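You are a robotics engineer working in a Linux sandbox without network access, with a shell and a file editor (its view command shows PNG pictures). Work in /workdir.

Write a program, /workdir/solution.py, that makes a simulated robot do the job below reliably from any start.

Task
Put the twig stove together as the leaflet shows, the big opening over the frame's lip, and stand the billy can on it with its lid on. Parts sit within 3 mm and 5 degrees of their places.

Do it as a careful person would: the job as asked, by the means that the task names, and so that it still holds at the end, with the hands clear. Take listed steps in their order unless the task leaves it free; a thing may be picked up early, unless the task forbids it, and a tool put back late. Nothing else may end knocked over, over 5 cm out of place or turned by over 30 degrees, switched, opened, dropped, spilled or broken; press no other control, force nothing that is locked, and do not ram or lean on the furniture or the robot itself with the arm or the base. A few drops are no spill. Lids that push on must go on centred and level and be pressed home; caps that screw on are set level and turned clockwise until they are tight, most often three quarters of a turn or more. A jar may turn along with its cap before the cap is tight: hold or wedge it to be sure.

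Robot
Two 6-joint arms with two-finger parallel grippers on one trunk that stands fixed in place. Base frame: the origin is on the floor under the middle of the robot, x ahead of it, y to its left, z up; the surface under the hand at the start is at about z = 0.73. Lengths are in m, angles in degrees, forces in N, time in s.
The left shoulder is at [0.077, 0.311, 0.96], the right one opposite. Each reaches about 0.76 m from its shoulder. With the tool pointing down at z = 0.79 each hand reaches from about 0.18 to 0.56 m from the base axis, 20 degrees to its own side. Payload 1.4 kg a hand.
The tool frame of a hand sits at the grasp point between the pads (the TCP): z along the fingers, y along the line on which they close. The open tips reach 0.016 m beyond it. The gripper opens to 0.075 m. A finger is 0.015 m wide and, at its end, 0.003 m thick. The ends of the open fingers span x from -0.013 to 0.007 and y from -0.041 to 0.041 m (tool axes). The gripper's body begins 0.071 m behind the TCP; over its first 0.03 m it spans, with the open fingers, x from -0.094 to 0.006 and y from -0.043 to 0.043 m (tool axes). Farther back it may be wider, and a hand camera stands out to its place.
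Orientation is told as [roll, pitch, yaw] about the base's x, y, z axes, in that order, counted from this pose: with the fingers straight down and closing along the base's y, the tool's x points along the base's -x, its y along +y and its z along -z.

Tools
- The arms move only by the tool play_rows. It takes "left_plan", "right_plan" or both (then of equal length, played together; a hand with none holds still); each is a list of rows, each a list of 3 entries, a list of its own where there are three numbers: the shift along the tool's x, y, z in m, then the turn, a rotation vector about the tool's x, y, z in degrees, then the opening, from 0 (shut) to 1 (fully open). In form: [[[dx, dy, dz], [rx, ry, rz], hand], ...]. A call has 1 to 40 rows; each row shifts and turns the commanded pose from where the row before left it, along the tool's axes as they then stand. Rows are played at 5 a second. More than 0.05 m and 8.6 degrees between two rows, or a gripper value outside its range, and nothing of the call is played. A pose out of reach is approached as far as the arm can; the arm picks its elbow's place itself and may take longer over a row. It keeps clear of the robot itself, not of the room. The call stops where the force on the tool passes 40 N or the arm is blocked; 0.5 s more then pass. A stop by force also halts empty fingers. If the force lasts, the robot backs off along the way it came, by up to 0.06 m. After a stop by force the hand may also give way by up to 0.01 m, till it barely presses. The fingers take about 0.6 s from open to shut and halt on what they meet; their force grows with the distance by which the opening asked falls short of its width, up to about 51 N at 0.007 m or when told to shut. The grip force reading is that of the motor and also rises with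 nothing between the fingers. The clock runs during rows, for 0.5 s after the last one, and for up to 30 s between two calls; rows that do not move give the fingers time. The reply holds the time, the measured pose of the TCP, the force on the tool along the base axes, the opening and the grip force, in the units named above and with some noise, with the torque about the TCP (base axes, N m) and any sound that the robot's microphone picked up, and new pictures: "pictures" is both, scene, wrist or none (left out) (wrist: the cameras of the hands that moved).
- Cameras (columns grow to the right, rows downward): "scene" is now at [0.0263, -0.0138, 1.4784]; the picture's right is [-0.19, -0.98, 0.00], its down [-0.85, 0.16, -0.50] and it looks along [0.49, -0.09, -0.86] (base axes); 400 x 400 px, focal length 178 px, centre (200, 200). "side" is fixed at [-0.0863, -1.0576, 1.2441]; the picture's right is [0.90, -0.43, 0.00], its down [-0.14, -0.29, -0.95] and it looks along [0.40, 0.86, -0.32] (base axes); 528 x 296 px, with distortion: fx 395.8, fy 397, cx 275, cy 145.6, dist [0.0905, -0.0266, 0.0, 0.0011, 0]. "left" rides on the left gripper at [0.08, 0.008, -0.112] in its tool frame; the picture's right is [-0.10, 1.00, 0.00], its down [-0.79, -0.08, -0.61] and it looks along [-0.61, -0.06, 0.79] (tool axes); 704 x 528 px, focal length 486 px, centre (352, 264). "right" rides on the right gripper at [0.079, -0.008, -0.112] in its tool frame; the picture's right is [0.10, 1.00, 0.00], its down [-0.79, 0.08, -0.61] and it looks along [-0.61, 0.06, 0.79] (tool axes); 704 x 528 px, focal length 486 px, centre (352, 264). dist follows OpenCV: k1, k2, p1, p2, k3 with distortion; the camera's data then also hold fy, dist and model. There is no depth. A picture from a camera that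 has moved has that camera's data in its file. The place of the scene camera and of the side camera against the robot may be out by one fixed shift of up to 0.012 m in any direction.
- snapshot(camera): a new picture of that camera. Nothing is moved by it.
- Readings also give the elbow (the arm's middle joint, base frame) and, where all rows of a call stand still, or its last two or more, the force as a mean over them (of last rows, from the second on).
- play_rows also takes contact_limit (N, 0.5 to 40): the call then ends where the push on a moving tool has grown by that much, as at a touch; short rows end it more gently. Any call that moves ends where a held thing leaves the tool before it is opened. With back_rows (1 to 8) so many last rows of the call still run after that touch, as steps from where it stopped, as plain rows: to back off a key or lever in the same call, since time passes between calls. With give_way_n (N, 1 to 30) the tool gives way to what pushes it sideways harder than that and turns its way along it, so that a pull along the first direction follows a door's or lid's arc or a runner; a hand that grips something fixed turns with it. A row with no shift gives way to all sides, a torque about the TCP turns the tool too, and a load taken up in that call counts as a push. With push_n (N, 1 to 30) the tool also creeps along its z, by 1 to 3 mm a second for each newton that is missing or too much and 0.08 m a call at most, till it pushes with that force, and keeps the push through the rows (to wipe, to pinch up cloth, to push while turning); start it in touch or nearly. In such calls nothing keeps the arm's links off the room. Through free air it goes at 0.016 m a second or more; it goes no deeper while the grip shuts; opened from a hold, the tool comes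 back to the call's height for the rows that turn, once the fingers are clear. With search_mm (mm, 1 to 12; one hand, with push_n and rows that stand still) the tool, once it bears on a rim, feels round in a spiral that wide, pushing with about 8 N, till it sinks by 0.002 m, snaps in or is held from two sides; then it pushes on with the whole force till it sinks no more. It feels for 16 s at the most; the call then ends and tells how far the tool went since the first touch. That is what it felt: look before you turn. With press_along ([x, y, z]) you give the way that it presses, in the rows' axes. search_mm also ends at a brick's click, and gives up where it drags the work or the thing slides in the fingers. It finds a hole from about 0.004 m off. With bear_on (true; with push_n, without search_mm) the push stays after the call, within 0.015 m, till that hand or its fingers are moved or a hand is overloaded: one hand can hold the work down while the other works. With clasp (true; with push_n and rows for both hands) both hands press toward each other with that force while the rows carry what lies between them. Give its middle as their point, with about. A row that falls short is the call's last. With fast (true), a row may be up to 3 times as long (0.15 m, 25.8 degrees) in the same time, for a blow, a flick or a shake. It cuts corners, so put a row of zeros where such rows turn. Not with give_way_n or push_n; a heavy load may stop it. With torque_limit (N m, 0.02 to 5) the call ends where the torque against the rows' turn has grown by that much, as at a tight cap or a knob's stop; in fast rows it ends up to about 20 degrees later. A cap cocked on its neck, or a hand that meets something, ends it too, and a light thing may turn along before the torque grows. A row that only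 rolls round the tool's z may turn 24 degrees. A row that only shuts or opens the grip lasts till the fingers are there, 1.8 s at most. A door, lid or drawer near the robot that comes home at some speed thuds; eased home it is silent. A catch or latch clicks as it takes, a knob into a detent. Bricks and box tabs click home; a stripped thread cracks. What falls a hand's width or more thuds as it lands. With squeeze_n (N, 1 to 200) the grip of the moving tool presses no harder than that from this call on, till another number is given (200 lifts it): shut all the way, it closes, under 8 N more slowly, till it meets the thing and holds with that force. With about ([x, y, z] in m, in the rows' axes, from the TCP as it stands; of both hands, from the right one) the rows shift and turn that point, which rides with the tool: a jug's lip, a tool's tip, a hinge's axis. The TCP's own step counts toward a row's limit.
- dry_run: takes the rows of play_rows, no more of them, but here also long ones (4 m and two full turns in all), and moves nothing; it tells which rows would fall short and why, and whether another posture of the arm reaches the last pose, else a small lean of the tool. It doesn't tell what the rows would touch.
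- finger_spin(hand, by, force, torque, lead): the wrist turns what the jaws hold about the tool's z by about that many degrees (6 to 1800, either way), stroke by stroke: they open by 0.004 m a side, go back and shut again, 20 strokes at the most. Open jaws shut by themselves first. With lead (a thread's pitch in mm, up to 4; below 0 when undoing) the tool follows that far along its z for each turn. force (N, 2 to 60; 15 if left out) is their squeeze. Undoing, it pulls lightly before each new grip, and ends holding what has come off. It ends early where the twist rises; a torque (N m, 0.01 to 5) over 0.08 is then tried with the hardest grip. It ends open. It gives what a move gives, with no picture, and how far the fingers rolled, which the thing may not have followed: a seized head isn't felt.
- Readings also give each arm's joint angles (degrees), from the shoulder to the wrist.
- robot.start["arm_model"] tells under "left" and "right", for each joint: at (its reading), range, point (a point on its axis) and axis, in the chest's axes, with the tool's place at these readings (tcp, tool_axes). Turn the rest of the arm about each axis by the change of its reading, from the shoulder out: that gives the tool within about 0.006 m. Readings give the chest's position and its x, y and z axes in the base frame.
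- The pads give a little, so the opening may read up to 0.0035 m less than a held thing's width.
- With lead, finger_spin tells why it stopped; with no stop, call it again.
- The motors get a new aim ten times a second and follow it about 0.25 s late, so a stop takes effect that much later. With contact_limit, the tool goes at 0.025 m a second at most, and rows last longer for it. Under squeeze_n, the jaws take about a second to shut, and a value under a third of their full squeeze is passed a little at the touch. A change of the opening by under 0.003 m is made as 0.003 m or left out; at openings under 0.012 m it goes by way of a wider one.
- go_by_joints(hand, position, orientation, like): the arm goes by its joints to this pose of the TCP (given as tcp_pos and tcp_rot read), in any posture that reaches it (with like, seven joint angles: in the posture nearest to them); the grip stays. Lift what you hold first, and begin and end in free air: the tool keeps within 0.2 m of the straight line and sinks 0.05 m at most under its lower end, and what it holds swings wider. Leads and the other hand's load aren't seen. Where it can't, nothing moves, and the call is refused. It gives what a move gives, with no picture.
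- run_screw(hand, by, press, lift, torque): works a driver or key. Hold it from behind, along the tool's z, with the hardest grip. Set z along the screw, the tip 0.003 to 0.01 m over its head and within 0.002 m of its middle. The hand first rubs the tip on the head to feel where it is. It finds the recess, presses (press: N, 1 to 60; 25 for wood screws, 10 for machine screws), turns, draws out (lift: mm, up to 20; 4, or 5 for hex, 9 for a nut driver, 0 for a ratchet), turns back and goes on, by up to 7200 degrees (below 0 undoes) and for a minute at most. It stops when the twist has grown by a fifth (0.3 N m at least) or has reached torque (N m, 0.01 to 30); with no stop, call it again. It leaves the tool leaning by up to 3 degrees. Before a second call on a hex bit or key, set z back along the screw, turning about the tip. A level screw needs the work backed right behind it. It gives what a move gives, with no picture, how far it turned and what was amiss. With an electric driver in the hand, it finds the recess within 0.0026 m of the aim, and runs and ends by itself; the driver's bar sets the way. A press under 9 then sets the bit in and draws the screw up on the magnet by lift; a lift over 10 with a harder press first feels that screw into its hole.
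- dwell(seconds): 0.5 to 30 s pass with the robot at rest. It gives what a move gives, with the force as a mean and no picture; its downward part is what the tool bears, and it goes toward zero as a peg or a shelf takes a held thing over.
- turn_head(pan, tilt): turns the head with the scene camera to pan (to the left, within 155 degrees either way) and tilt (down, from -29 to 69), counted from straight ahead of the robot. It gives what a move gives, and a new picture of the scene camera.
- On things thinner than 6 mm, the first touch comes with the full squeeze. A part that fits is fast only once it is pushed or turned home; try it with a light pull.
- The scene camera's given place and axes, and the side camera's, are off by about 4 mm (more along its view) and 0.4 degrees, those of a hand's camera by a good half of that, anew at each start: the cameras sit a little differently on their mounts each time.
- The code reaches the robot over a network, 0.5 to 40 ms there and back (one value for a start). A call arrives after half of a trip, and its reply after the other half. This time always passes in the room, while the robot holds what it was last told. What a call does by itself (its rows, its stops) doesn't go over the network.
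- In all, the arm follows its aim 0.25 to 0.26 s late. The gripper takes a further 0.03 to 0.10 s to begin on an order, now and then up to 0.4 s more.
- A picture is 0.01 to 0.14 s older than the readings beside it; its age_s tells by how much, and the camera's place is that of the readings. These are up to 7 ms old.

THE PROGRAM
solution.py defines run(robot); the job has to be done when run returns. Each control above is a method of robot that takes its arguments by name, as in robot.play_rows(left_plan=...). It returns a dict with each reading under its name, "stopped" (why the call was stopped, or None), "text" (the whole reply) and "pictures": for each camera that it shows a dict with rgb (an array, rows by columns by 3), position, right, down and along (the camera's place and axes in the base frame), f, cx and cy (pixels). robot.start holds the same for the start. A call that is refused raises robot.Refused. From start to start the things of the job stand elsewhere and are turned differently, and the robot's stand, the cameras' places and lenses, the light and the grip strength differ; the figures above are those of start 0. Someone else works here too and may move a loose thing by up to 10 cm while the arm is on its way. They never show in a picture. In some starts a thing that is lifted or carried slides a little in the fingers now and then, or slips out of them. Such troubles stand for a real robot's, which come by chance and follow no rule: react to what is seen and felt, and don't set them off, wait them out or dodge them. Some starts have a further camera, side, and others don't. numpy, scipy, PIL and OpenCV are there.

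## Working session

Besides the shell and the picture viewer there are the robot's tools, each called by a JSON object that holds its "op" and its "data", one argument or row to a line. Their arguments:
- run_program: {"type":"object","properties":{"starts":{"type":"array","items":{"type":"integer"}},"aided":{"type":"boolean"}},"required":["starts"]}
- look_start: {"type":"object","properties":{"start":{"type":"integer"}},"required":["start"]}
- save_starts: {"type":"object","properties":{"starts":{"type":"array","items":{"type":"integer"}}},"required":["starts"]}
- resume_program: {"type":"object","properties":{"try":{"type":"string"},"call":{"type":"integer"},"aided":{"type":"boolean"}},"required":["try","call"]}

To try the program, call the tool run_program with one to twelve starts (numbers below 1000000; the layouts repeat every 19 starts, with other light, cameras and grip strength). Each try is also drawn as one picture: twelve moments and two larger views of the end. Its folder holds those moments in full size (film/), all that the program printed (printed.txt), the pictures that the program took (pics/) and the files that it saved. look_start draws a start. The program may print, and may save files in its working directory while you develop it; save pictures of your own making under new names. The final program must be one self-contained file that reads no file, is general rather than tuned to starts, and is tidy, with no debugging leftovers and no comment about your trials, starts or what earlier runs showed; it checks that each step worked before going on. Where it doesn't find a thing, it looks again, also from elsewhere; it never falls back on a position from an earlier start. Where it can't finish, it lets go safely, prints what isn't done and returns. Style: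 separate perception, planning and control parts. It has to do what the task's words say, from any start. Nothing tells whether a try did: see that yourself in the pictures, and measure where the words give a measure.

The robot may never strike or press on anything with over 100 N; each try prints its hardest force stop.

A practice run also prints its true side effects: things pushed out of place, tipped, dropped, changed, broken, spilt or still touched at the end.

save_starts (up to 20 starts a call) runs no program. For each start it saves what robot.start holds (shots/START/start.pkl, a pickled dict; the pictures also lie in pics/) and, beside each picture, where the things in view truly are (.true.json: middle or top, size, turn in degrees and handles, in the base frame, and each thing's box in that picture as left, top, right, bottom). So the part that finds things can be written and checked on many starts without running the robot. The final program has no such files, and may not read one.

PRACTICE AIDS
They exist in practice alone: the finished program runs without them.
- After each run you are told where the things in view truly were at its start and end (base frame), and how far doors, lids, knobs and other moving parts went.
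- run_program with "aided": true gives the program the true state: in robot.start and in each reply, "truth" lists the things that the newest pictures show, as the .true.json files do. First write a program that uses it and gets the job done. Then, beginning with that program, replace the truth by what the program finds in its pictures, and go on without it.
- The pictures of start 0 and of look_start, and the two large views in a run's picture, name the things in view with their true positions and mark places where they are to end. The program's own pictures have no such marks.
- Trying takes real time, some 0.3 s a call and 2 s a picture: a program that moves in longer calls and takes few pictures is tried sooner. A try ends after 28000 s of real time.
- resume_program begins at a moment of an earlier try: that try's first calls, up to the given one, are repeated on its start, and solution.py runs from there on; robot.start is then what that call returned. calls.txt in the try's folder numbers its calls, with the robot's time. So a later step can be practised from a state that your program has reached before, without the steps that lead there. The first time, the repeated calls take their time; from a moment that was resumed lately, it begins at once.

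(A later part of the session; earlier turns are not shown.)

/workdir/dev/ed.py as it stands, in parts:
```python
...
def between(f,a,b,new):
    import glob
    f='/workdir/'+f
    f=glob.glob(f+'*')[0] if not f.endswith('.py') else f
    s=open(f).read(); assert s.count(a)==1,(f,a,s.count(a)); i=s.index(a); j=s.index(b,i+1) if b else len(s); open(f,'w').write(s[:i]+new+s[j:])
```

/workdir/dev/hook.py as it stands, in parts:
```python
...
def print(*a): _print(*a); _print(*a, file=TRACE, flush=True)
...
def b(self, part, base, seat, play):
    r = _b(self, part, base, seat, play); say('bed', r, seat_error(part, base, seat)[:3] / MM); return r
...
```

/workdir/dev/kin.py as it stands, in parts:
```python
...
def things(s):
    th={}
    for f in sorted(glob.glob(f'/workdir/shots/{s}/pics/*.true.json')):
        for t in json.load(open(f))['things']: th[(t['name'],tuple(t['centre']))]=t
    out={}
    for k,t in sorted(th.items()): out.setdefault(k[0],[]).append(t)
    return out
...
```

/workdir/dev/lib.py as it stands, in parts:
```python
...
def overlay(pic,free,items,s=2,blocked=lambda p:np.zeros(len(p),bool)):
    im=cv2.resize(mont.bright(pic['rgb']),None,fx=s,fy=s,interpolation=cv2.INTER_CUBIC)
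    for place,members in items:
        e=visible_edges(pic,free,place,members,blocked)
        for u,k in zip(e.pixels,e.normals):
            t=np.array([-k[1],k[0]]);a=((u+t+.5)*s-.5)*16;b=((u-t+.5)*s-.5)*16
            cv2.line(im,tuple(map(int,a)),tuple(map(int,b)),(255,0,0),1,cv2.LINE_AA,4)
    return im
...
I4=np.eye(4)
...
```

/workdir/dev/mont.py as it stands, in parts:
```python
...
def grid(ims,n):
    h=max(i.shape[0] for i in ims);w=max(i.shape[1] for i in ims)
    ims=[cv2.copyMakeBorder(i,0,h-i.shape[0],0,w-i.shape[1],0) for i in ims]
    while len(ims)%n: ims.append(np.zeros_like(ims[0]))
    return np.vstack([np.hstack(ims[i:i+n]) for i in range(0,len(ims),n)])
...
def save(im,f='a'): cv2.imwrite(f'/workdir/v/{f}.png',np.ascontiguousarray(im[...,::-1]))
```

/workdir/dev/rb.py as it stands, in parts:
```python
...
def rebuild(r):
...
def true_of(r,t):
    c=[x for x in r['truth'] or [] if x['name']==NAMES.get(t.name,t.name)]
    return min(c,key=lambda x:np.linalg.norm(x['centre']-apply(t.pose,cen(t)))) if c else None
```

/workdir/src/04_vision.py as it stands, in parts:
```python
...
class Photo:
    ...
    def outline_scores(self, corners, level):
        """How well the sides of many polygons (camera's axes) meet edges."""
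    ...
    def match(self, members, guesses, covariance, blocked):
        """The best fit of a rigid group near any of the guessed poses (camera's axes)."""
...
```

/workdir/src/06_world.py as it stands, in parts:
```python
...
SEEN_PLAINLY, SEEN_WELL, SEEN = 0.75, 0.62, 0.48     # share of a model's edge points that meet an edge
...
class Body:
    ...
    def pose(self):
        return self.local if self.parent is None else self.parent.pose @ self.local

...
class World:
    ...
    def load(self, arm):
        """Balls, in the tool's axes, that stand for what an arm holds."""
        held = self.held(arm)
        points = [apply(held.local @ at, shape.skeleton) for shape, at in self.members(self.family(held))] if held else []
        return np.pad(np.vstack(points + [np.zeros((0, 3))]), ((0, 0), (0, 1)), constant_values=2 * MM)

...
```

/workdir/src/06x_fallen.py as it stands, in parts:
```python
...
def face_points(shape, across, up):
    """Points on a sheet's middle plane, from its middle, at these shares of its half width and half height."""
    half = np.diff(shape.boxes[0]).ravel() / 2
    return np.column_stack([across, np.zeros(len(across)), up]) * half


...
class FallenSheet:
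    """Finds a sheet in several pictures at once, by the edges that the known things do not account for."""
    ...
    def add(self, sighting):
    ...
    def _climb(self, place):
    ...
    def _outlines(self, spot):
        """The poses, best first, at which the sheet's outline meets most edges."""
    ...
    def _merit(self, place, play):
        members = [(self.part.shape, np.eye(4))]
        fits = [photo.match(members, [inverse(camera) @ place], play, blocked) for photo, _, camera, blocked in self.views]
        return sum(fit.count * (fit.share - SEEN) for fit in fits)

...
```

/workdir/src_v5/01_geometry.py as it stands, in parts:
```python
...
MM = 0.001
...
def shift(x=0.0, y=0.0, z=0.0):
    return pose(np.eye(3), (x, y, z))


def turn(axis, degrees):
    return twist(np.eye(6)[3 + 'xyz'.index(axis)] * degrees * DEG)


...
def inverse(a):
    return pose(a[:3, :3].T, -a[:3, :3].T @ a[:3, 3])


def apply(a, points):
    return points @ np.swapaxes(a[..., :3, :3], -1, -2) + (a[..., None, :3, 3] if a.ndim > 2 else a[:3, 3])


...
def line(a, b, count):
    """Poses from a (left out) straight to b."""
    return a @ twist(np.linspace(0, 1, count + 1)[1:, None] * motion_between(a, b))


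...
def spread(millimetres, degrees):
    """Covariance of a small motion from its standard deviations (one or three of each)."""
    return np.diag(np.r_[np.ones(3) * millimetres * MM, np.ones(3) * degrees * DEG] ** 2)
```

```bash
cd /workdir/dev; cat rb.py mont.py st.py; export OMP_NUM_THREADS=1; time python3 fs.py 100 101 102 103 104 105 106 107 109 110 111
```

```text
from lib import *
SH={'frame':FRAME,'lid':LID,'billy can':CAN,'plate holder':RACK,'bar rest':REST,'grate':GRATE,'feed plate':FEED_PLATE,'vent plate':VENT_PLATE,'pot bar':BAR}
NAMES={'frame':'stove frame','grate':'fire grate','lid':'billy lid'}
CEN={'frame':(0,-18,50),'billy can':(20.5,0,34),'grate':(0,0,18.8),'lid':(0,0,15),'pot bar':(0,0,9),'plate holder':(0,0,11),'bar rest':(0,0,7.8)}
def cen(t): return np.array(CEN.get(t.name,(0,0,50)))*MM
ST=pickle.load(open('/workdir/shots/0/start.pkl','rb'))
def rebuild(r):
    pic={**r['pic'],'rgb':cv2.imdecode(r['pic']['rgb'],1)}
    arms=[Arm(h,rd(ST,h),ST['pictures'][h]) for h in(LEFT,RIGHT)];T=[]
    for nm,p,lost in r['poses']:
        t=Thing(nm,SH[nm],None);t.local=p;t.lost=lost;T.append(t)
    W=World(arms,T)
    for k,(a,q,tool) in enumerate(zip(arms,r['joints'],r['tools'])):
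        a.joints=q;a.pose=forward(a.side,q).tool;a.tool.local=inverse(a.pose)@tool;a.opening=r.get('openings',[.1,.1])[k]
    arm=arms[r['side']==RIGHT];arm.opening=r['opening'];arm.mount=r['mount'];arm.lens=pic;arm.camera.local=inverse(arm.tool.pose)@r['cam']
    return W,arm,Photo(pic,free_view(pic,arm.mount,arm.opening))
def true_of(r,t):
    c=[x for x in r['truth'] or [] if x['name']==NAMES.get(t.name,t.name)]
    return min(c,key=lambda x:np.linalg.norm(x['centre']-apply(t.pose,cen(t)))) if c else None
import pickle,sys,cv2,numpy as np
def load(run): return pickle.load(open(f'/workdir/runs/{run}/log.pkl','rb'))
def grid(ims,n):
    h=max(i.shape[0] for i in ims);w=max(i.shape[1] for i in ims)
    ims=[cv2.copyMakeBorder(i,0,h-i.shape[0],0,w-i.shape[1],0) for i in ims]
    while len(ims)%n: ims.append(np.zeros_like(ims[0]))
    return np.vstack([np.hstack(ims[i:i+n]) for i in range(0,len(ims),n)])
def bright(im,g=0.65): return (255*(im/255.)**g).astype(np.uint8)
def pics(L,key=''):
    out=[]
    for tag,r in L:
        if tag.startswith(key):
            for c,p in r['pictures'].items(): out.append((tag,c,p,r))
    return out
def save(im,f='a'): cv2.imwrite(f'/workdir/v/{f}.png',np.ascontiguousarray(im[...,::-1]))
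"""state(run,n): a Builder as it stood at picture n"""
from rb import *
import kin
class RB: start=ST
def state(run,n):
    L,M=mont.load(run);R={r['n']:r for r in L if 'n' in r};r=R[n];B=Builder(RB);K=B.kit;W=B.world
    for a,q,e,tool,o in zip(W.arms,r['joints'],r['errors'],r['tools'],r['openings']):
        a.errors=e;a.read=q-a.error_at(q);a.correct(0);a.tool.local=inverse(a.pose)@tool;a.opening=o
    first=next(x for x in R.values() if not any(l for _,_,l in x['poses']))
    for t,(_,p,_) in zip(K.things[:6],first['poses']): t.home=p
    B.pilot.patch=Patch([apply(p,t.shape.skeleton)[:,:2] for t,(_,p,_) in zip(K.things[:6],first['poses'])]);B.planner=BenchPlanner(W,B.pilot.patch)
    P={t:p for t,(_,p,_) in zip(K.things,r['poses'])}
    for t in K.things:
        t.lost=False;t.parent,t.local=None,P[t]
    for t in K.things[1:]:
        if t in(K.rack,K.rest): continue
        s=K.step_of(t);c=[(s.base,q) for q in s.seats]+[(t.holder,t.home)]*bool(t.holder)
        for par,q in c:
            if np.linalg.norm((P[par]@q-P[t])[:3,3])<.005:
                t.parent,t.local=par,inverse(P[par])@P[t]
                if par is s.base: B.seats[t]=q
        for a in W.arms:
            if t.parent is None and a.opening==0 and t.shape.distance(apply(inverse(P[t])@a.tool.pose,np.array([[0,0,PAD_MIDDLE]])))[0]<.004: t.parent,t.local=a.tool,inverse(a.tool.pose)@P[t]
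    W.covariance*=0.01
    return B,r
100 27s off stop [10. -0.] [  -8  -79  340  -63  -51  -38 -119  240  126  161  119  124 -249] [-7.8  4.9 -0.3] 86/86
101 28s off stop [-12.  13.] [211 208 204 265 268 149 197 300 194 211 230 209 -55] [ 123.4 -102.3  -18. ] 43/34
102 26s off stop [-37.  49.] [  18   19  576   28  526  520  437  528  428  380  532  523 -113 -105] [ -2.7 -18.7   2. ] 89/90
103 27s off stop [73.  3.] [ 24 213   8 -15 320 376 338 387  25  -6 -28  10 111 155] [ 67.1 -70.5  10.4] 39/106
104 25s off stop [-38.  -0.] [ 555   18   34   15  -22  -47  -16   -1 -172 -186 -210 -175 -242  -51  -78] [-2.4 -9.6  1.4] 90/90
105 26s off stop [-54. -75.] [ 316  -25   10  -29  -55  -10   -6  -56 -212 -180  -99 -230  115   18   -1] [-13.1   2.4   1.1] 90/90
106 29s off stop [35.  1.] [ 537   27  227   17   31  -43  325 -102  -44  -40  -85   44  -16 -149 -143 -188] [  7.  -10.8   0.7] 90/90
107 26s off stop [-44. -19.] [ 456  137  242  162  -23  -82  -53 -108  -58  -64  -31  -35 -172  -70  -87  -83] [ 0.1 -0.5  1.2] 104/103
109 17s off stop [4. 0.] [275 349 214 206 171 193  14] [-10.2  -1.2   1.5] 91/90
110 19s off stop [-10.  11.] [166 135 156 118  68  21 280 -54] [ 1.5  3.8 -0.2] 0/9
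111 19s off stop [ -8. -24.] [171 173 182 173 276 203 -83 -98] [ 0.2 15.8  1.6] 93/90
real	4m31.471s
user	4m18.407s
sys	0m13.394s
```

View /workdir/v/a.png

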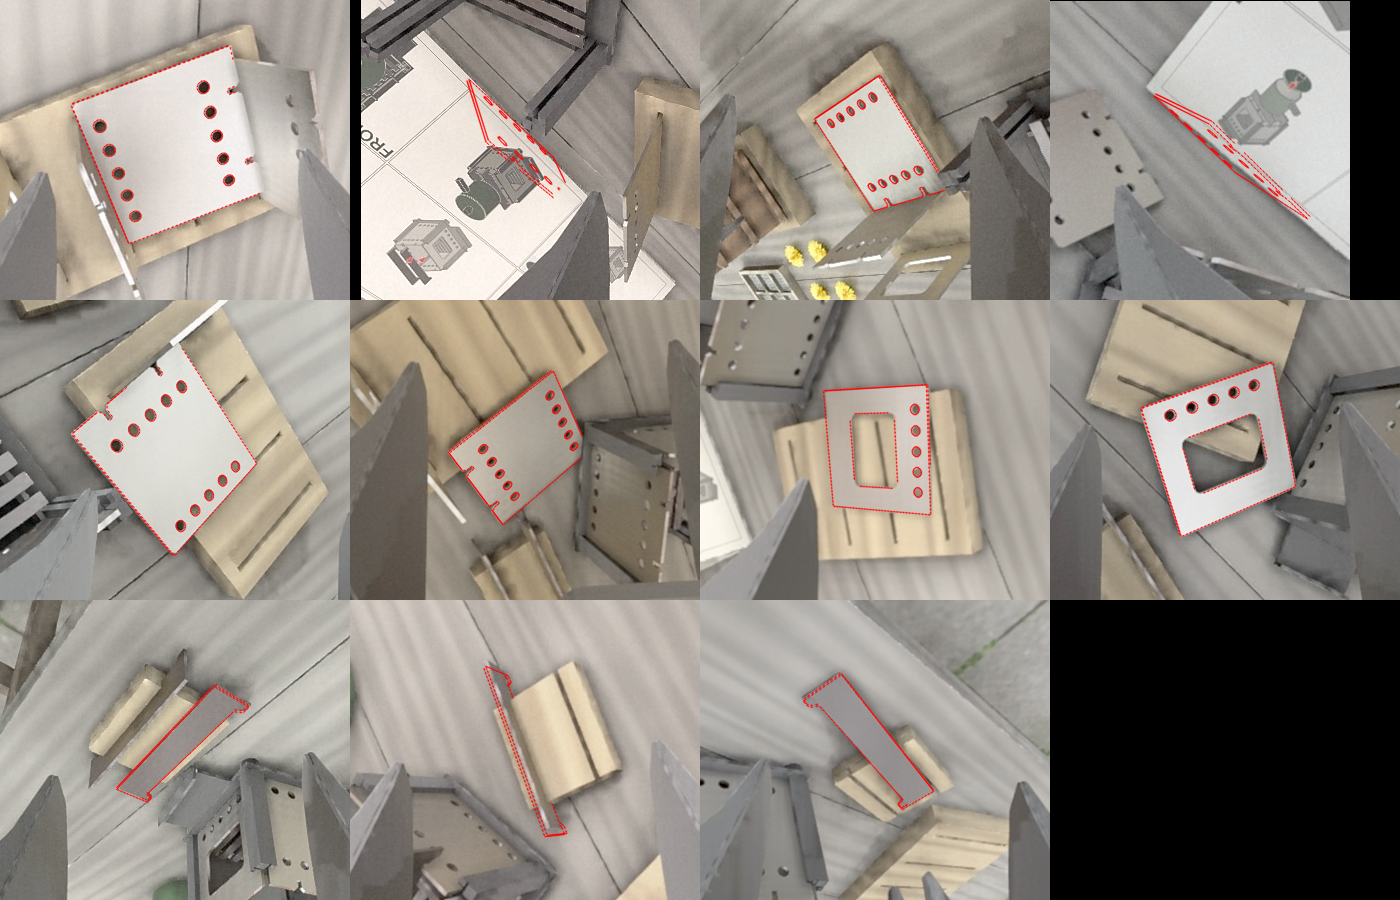

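```bash
cd /workdir/dev; cat > t1.py <<'E'
from rb import *
ims=[]
for s in sys.argv[1:]:
    L,M=mont.load(f'022_start{s}');R=[r for r in L if 'area' in r]
    ims+=[cv2.resize(cv2.imdecode(r['pic']['rgb'],1),None,fx=.45,fy=.45,interpolation=cv2.INTER_AREA) for r in R]
mont.save(mont.grid(ims,5))
E
python3 t1.py 101 103 105 111; cat ed.py; cat lib.py
```

```text
def sub(f,a,b):
    f='/workdir/'+f
    import glob
    f=glob.glob(f+'*')[0] if not f.endswith('.py') else f
    s=open(f).read(); assert s.count(a)==1,(f,a,s.count(a)); open(f,'w').write(s.replace(a,b))
def between(f,a,b,new):
    import glob
    f='/workdir/'+f
    f=glob.glob(f+'*')[0] if not f.endswith('.py') else f
    s=open(f).read(); assert s.count(a)==1,(f,a,s.count(a)); i=s.index(a); j=s.index(b,i+1) if b else len(s); open(f,'w').write(s[:i]+new+s[j:])
import glob,sys,time,pickle
sys.path.insert(0,'/workdir/dev')
import mont
for _f in sorted(glob.glob('/workdir/src/0*.py')): exec(compile(open(_f).read(),_f,'exec'))
np.set_printoptions(suppress=True,precision=3,linewidth=170)
def rd(r,h): return pose(Rotation.from_euler('xyz',r[h+'_tcp_rot'],degrees=True).as_matrix(),r[h+'_tcp_pos'])@TOOL_DOWN
def overlay(pic,free,items,s=2,blocked=lambda p:np.zeros(len(p),bool)):
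    im=cv2.resize(mont.bright(pic['rgb']),None,fx=s,fy=s,interpolation=cv2.INTER_CUBIC)
    for place,members in items:
        e=visible_edges(pic,free,place,members,blocked)
        for u,k in zip(e.pixels,e.normals):
            t=np.array([-k[1],k[0]]);a=((u+t+.5)*s-.5)*16;b=((u-t+.5)*s-.5)*16
            cv2.line(im,tuple(map(int,a)),tuple(map(int,b)),(255,0,0),1,cv2.LINE_AA,4)
    return im
OFF={'stove frame':(0,-.018),'billy can':(.0205,0),'feed plate':(0,-.0769)}
def truth_pose(t): 
    return on_bench(*t['centre'][:2],t['yaw'])@shift(*(-np.array(OFF.get(t['name'],(0,0)))))
I4=np.eye(4)
GROUP={'stove frame':[(FRAME,I4)],'fire grate':[(GRATE,I4)],'billy can':[(CAN,I4)],'billy lid':[(LID,I4)],
 'plate holder':[(RACK,I4)]+[(VENT_PLATE if k else FEED_PLATE,RACK_SLOTS[k]) for k in range(4)],'bar rest':[(REST,I4)]+[(BAR,s) for s in REST_SLOTS]}
```

View /workdir/v/a.png

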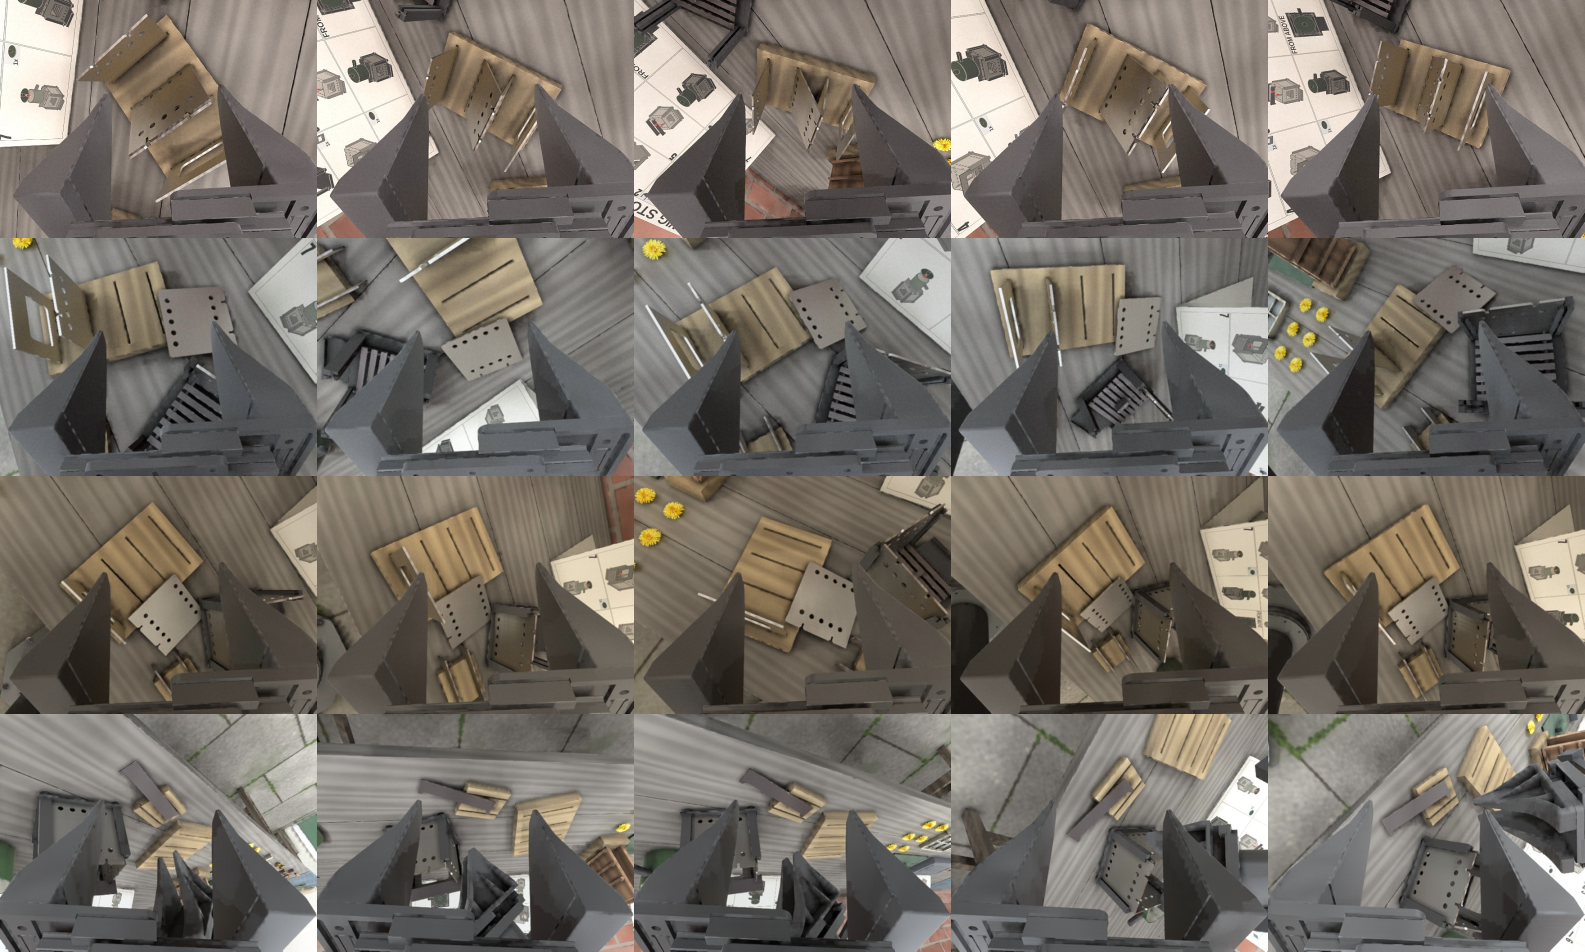

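```bash
cd /workdir/dev; cat > e.py <<'E'
from ed import *
between('src/06x','    def _scores(self, places, level):','    def _climb',"""    @staticmethod
    def _facing(places):
        \"\"\"How much a view counts, from poses in its camera's axes: seen edge on, a sheet fits any long line.\"\"\"
        cosines = (places[..., :3, 1] * places[..., :3, 3]).sum(-1) / np.linalg.norm(places[..., :3, 3], axis=-1)
        return np.clip(4 * abs(cosines) - 0.6, 0, 1)

    def _scores(self, places, level):
        corners, total = face_points(self.part.shape, (-1, 1, 1, -1), (-1, -1, 1, 1)), 0
        for _, unknown, camera, _ in self.views:
            seen = inverse(camera) @ places
            total = total + self._facing(seen) * unknown.outline_scores(apply(seen, corners), level)
        return total

""")
between('src/06x','    def _merit(self, place, play):','    def likeliest',"""    def _merit(self, place, play):
        total = 0
        for photo, _, camera, blocked in self.views:
            seen = inverse(camera) @ place
            fit = photo.match([(self.part.shape, np.eye(4))], [seen], play, blocked)
            total += self._facing(seen @ self.middle) * fit.count * (fit.share - SEEN)
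        return total

""")
E
PYTHONPATH=. python3 e.py; export OMP_NUM_THREADS=1; (python3 fs.py 100 102 104 105 106 107 > o1.txt &) ; sleep 3; python3 fs.py 101 103 109 110 111; sleep 50; cat o1.txt
```

```text
101 25s off stop [-12.  13.] [   3   39   -2   31  -64 -173 -248 -154 -113  -88  -89  -62  -13] [ -5.1 -12.7 -48.5] 90/34
103 22s off stop [73.  3.] [ 23 231   7  -8  15  46  48  13  71  34  64  46  15  76] [-10.3  -3.3  -0.7] 105/106
109 19s off stop [4. 0.] [276 351 169 136 126 103  16] [-9.9 -1.   1.6] 90/90
110 20s off stop [-10.  11.] [-17 -17 -74 -69 -79 -59 136 -32] [ 1.5  3.8 -0.2] 0/9
111 18s off stop [ -8. -24.] [ 208  279  109  101  119  162  -77 -121] [-0.2 15.   1.7] 89/90
```

```bash
cd /workdir/dev; cat o1.txt; cat > t2.py <<'E'
from rb import *
s=sys.argv[1]
L,M=mont.load(f'022_start{s}');R=[r for r in L if 'area' in r]
t=[x for x in [y for r in L[::-1] if 'area' in r for y in r['truth']] if x.get('tilt',0)>6 and ('plate' in x['name'] or 'bar' in x['name'])][0];print(t)
F=None
for r in R:
    W,arm,ph=rebuild(r);part=W.things[r['part']]
    F=F or FallenSheet(W,part,np.random.default_rng(0));F.world,F.part=W,part
    class S: pass
    S.arm,S.photo=arm,ph;F.add(S)
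rack=W.things[3];off=rack.pose[:3,3]+(0,0,.011)-true_of(r,rack)['centre'] if true_of(r,rack) else 0;print(off)
best=[]
for tilt in (34,-34):
  for k in range(6):
    p=shift(*(np.array(t['centre'])+off))@turn('z',t['yaw'])@turn('x',tilt)
    best.append(F._climb(p))
best.sort(key=lambda x:-x[0]);print([round(b[0],3) for b in best]);p=best[0][1]
print(p,[F._scores(p[None],l) for l in (0,1,2,3)],[F._facing(inverse(v[2])@p) for v in F.views])
print([F._merit(p@turn('y',a)@inverse(F.middle),spread(1,1)) for a in (0,90,180,270)])
O=F._outlines(part.pose[:2,3]);print([(round(float(F._scores(o[None],0)[0]),2),round(float(F._scores(o[None],2)[0]),2),round(np.linalg.norm((o-p)[:3,3])/MM)) for o in O])
p=p@inverse(F.middle)
mont.save(mont.grid([overlay(v[0].picture,v[0].free,[(inverse(v[2])@p,[(part.shape,I4)])],1,v[3])[:400,100:600] for v in F.views],3))
E
OMP_NUM_THREADS=1 python3 t2.py 101
```

```text
100 24s off stop [10. -0.] [  40  -74  327  -62  -55  -45  -82  210  173 -198 -105 -177  -67] [-9.1  4.5 -0.5] 86/86
102 28s off stop [-37.  49.] [   6    3  585   28  -10  -13   50  -21 -196 -188 -225 -204  -39  -80] [ -3.1 -18.4   1.8] 89/90
104 30s off stop [-38.  -0.] [ 555   21   35   14 -146 -194  -45 -169 -106 -127  -35  -99  -40  -84  -90] [-2.5 -9.8  1.4] 90/90
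105 27s off stop [-54. -75.] [  13   -7  322  -33  -55  -10   -6  -56 -212 -180  -99 -230   30  -50  -29] [-13.1   2.3   0.8] 91/90
106 24s off stop [35.  1.] [ 537   27  227   17 -129  -10 -132  137   15  -84  -89 -114  -50 -138 -143 -188] [  7.  -10.8   0.7] 90/90
107 27s off stop [-44. -19.] [ 240  155  443  141  -30  -89  -48 -114 -110 -218 -189 -159 -143  -80  -87  -83] [-0.1 -0.5  1.4] 104/103
{'name': 'vent plate', 'centre': [0.528, 0.145, 0.791], 'size': [0.099, 0.002, 0.1], 'yaw': -136.0, 'tilt': 34, 'foot_top_z': [0.748, 0.833]}
[-0.014  0.02   0.   ]
[np.float64(1.046), np.float64(1.046), np.float64(1.031), np.float64(1.024), np.float64(1.012), np.float64(0.961), np.float64(0.553), np.float64(0.543), np.float64(0.54), np.float64(0.534), np.float64(0.532), np.float64(0.529)]
[[-0.699  0.562 -0.441  0.515]
 [-0.715 -0.559  0.421  0.165]
 [-0.01   0.61   0.793  0.797]
 [ 0.     0.     0.     1.   ]] [array([1.046]), array([0.968]), array([0.77]), array([0.515])] [np.float64(1.0), np.float64(0.9587295577043148), np.float64(0.9092482989073839), np.float64(1.0), np.float64(0.3381881954754514)]
[np.float64(405.38667771730724), np.float64(-62.01730220380791), np.float64(28.50275365048349), np.float64(4.631861341156508)]
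[(1.06, 0.83, 1), (1.06, 0.81, 1), (0.81, 0.75, 65), (0.81, 0.69, 49), (0.8, 0.68, 49), (0.79, 0.73, 65), (0.79, 0.66, 47), (0.79, 0.65, 11), (0.79, 0.68, 49), (0.78, 0.72, 63), (0.77, 0.74, 67), (0.77, 0.69, 47), (0.77, 0.7, 60), (0.77, 0.67, 46), (0.77, 0.71, 61), (0.76, 0.72, 55), (0.76, 0.64, 199), (0.76, 0.69, 57), (0.76, 0.67, 45), (0.75, 0.56, 191), (0.75, 0.68, 61), (0.75, 0.68, 34), (0.74, 0.69, 60), (0.74, 0.6, 50), (0.73, 0.68, 54), (0.73, 0.66, 33), (0.72, 0.7, 53), (0.72, 0.65, 43), (0.69, 0.7, 118), (0.68, 0.51, 184), (0.67, 0.66, 114), (0.66, 0.68, 113), (0.66, 0.51, 177), (0.66, 0.55, 45), (0.66, 0.6, 130), (0.65, 0.52, 182), (0.62, 0.54, 133), (0.61, 0.59, 107), (0.59, 0.5, 132), (0.58, 0.56, 112)]
```

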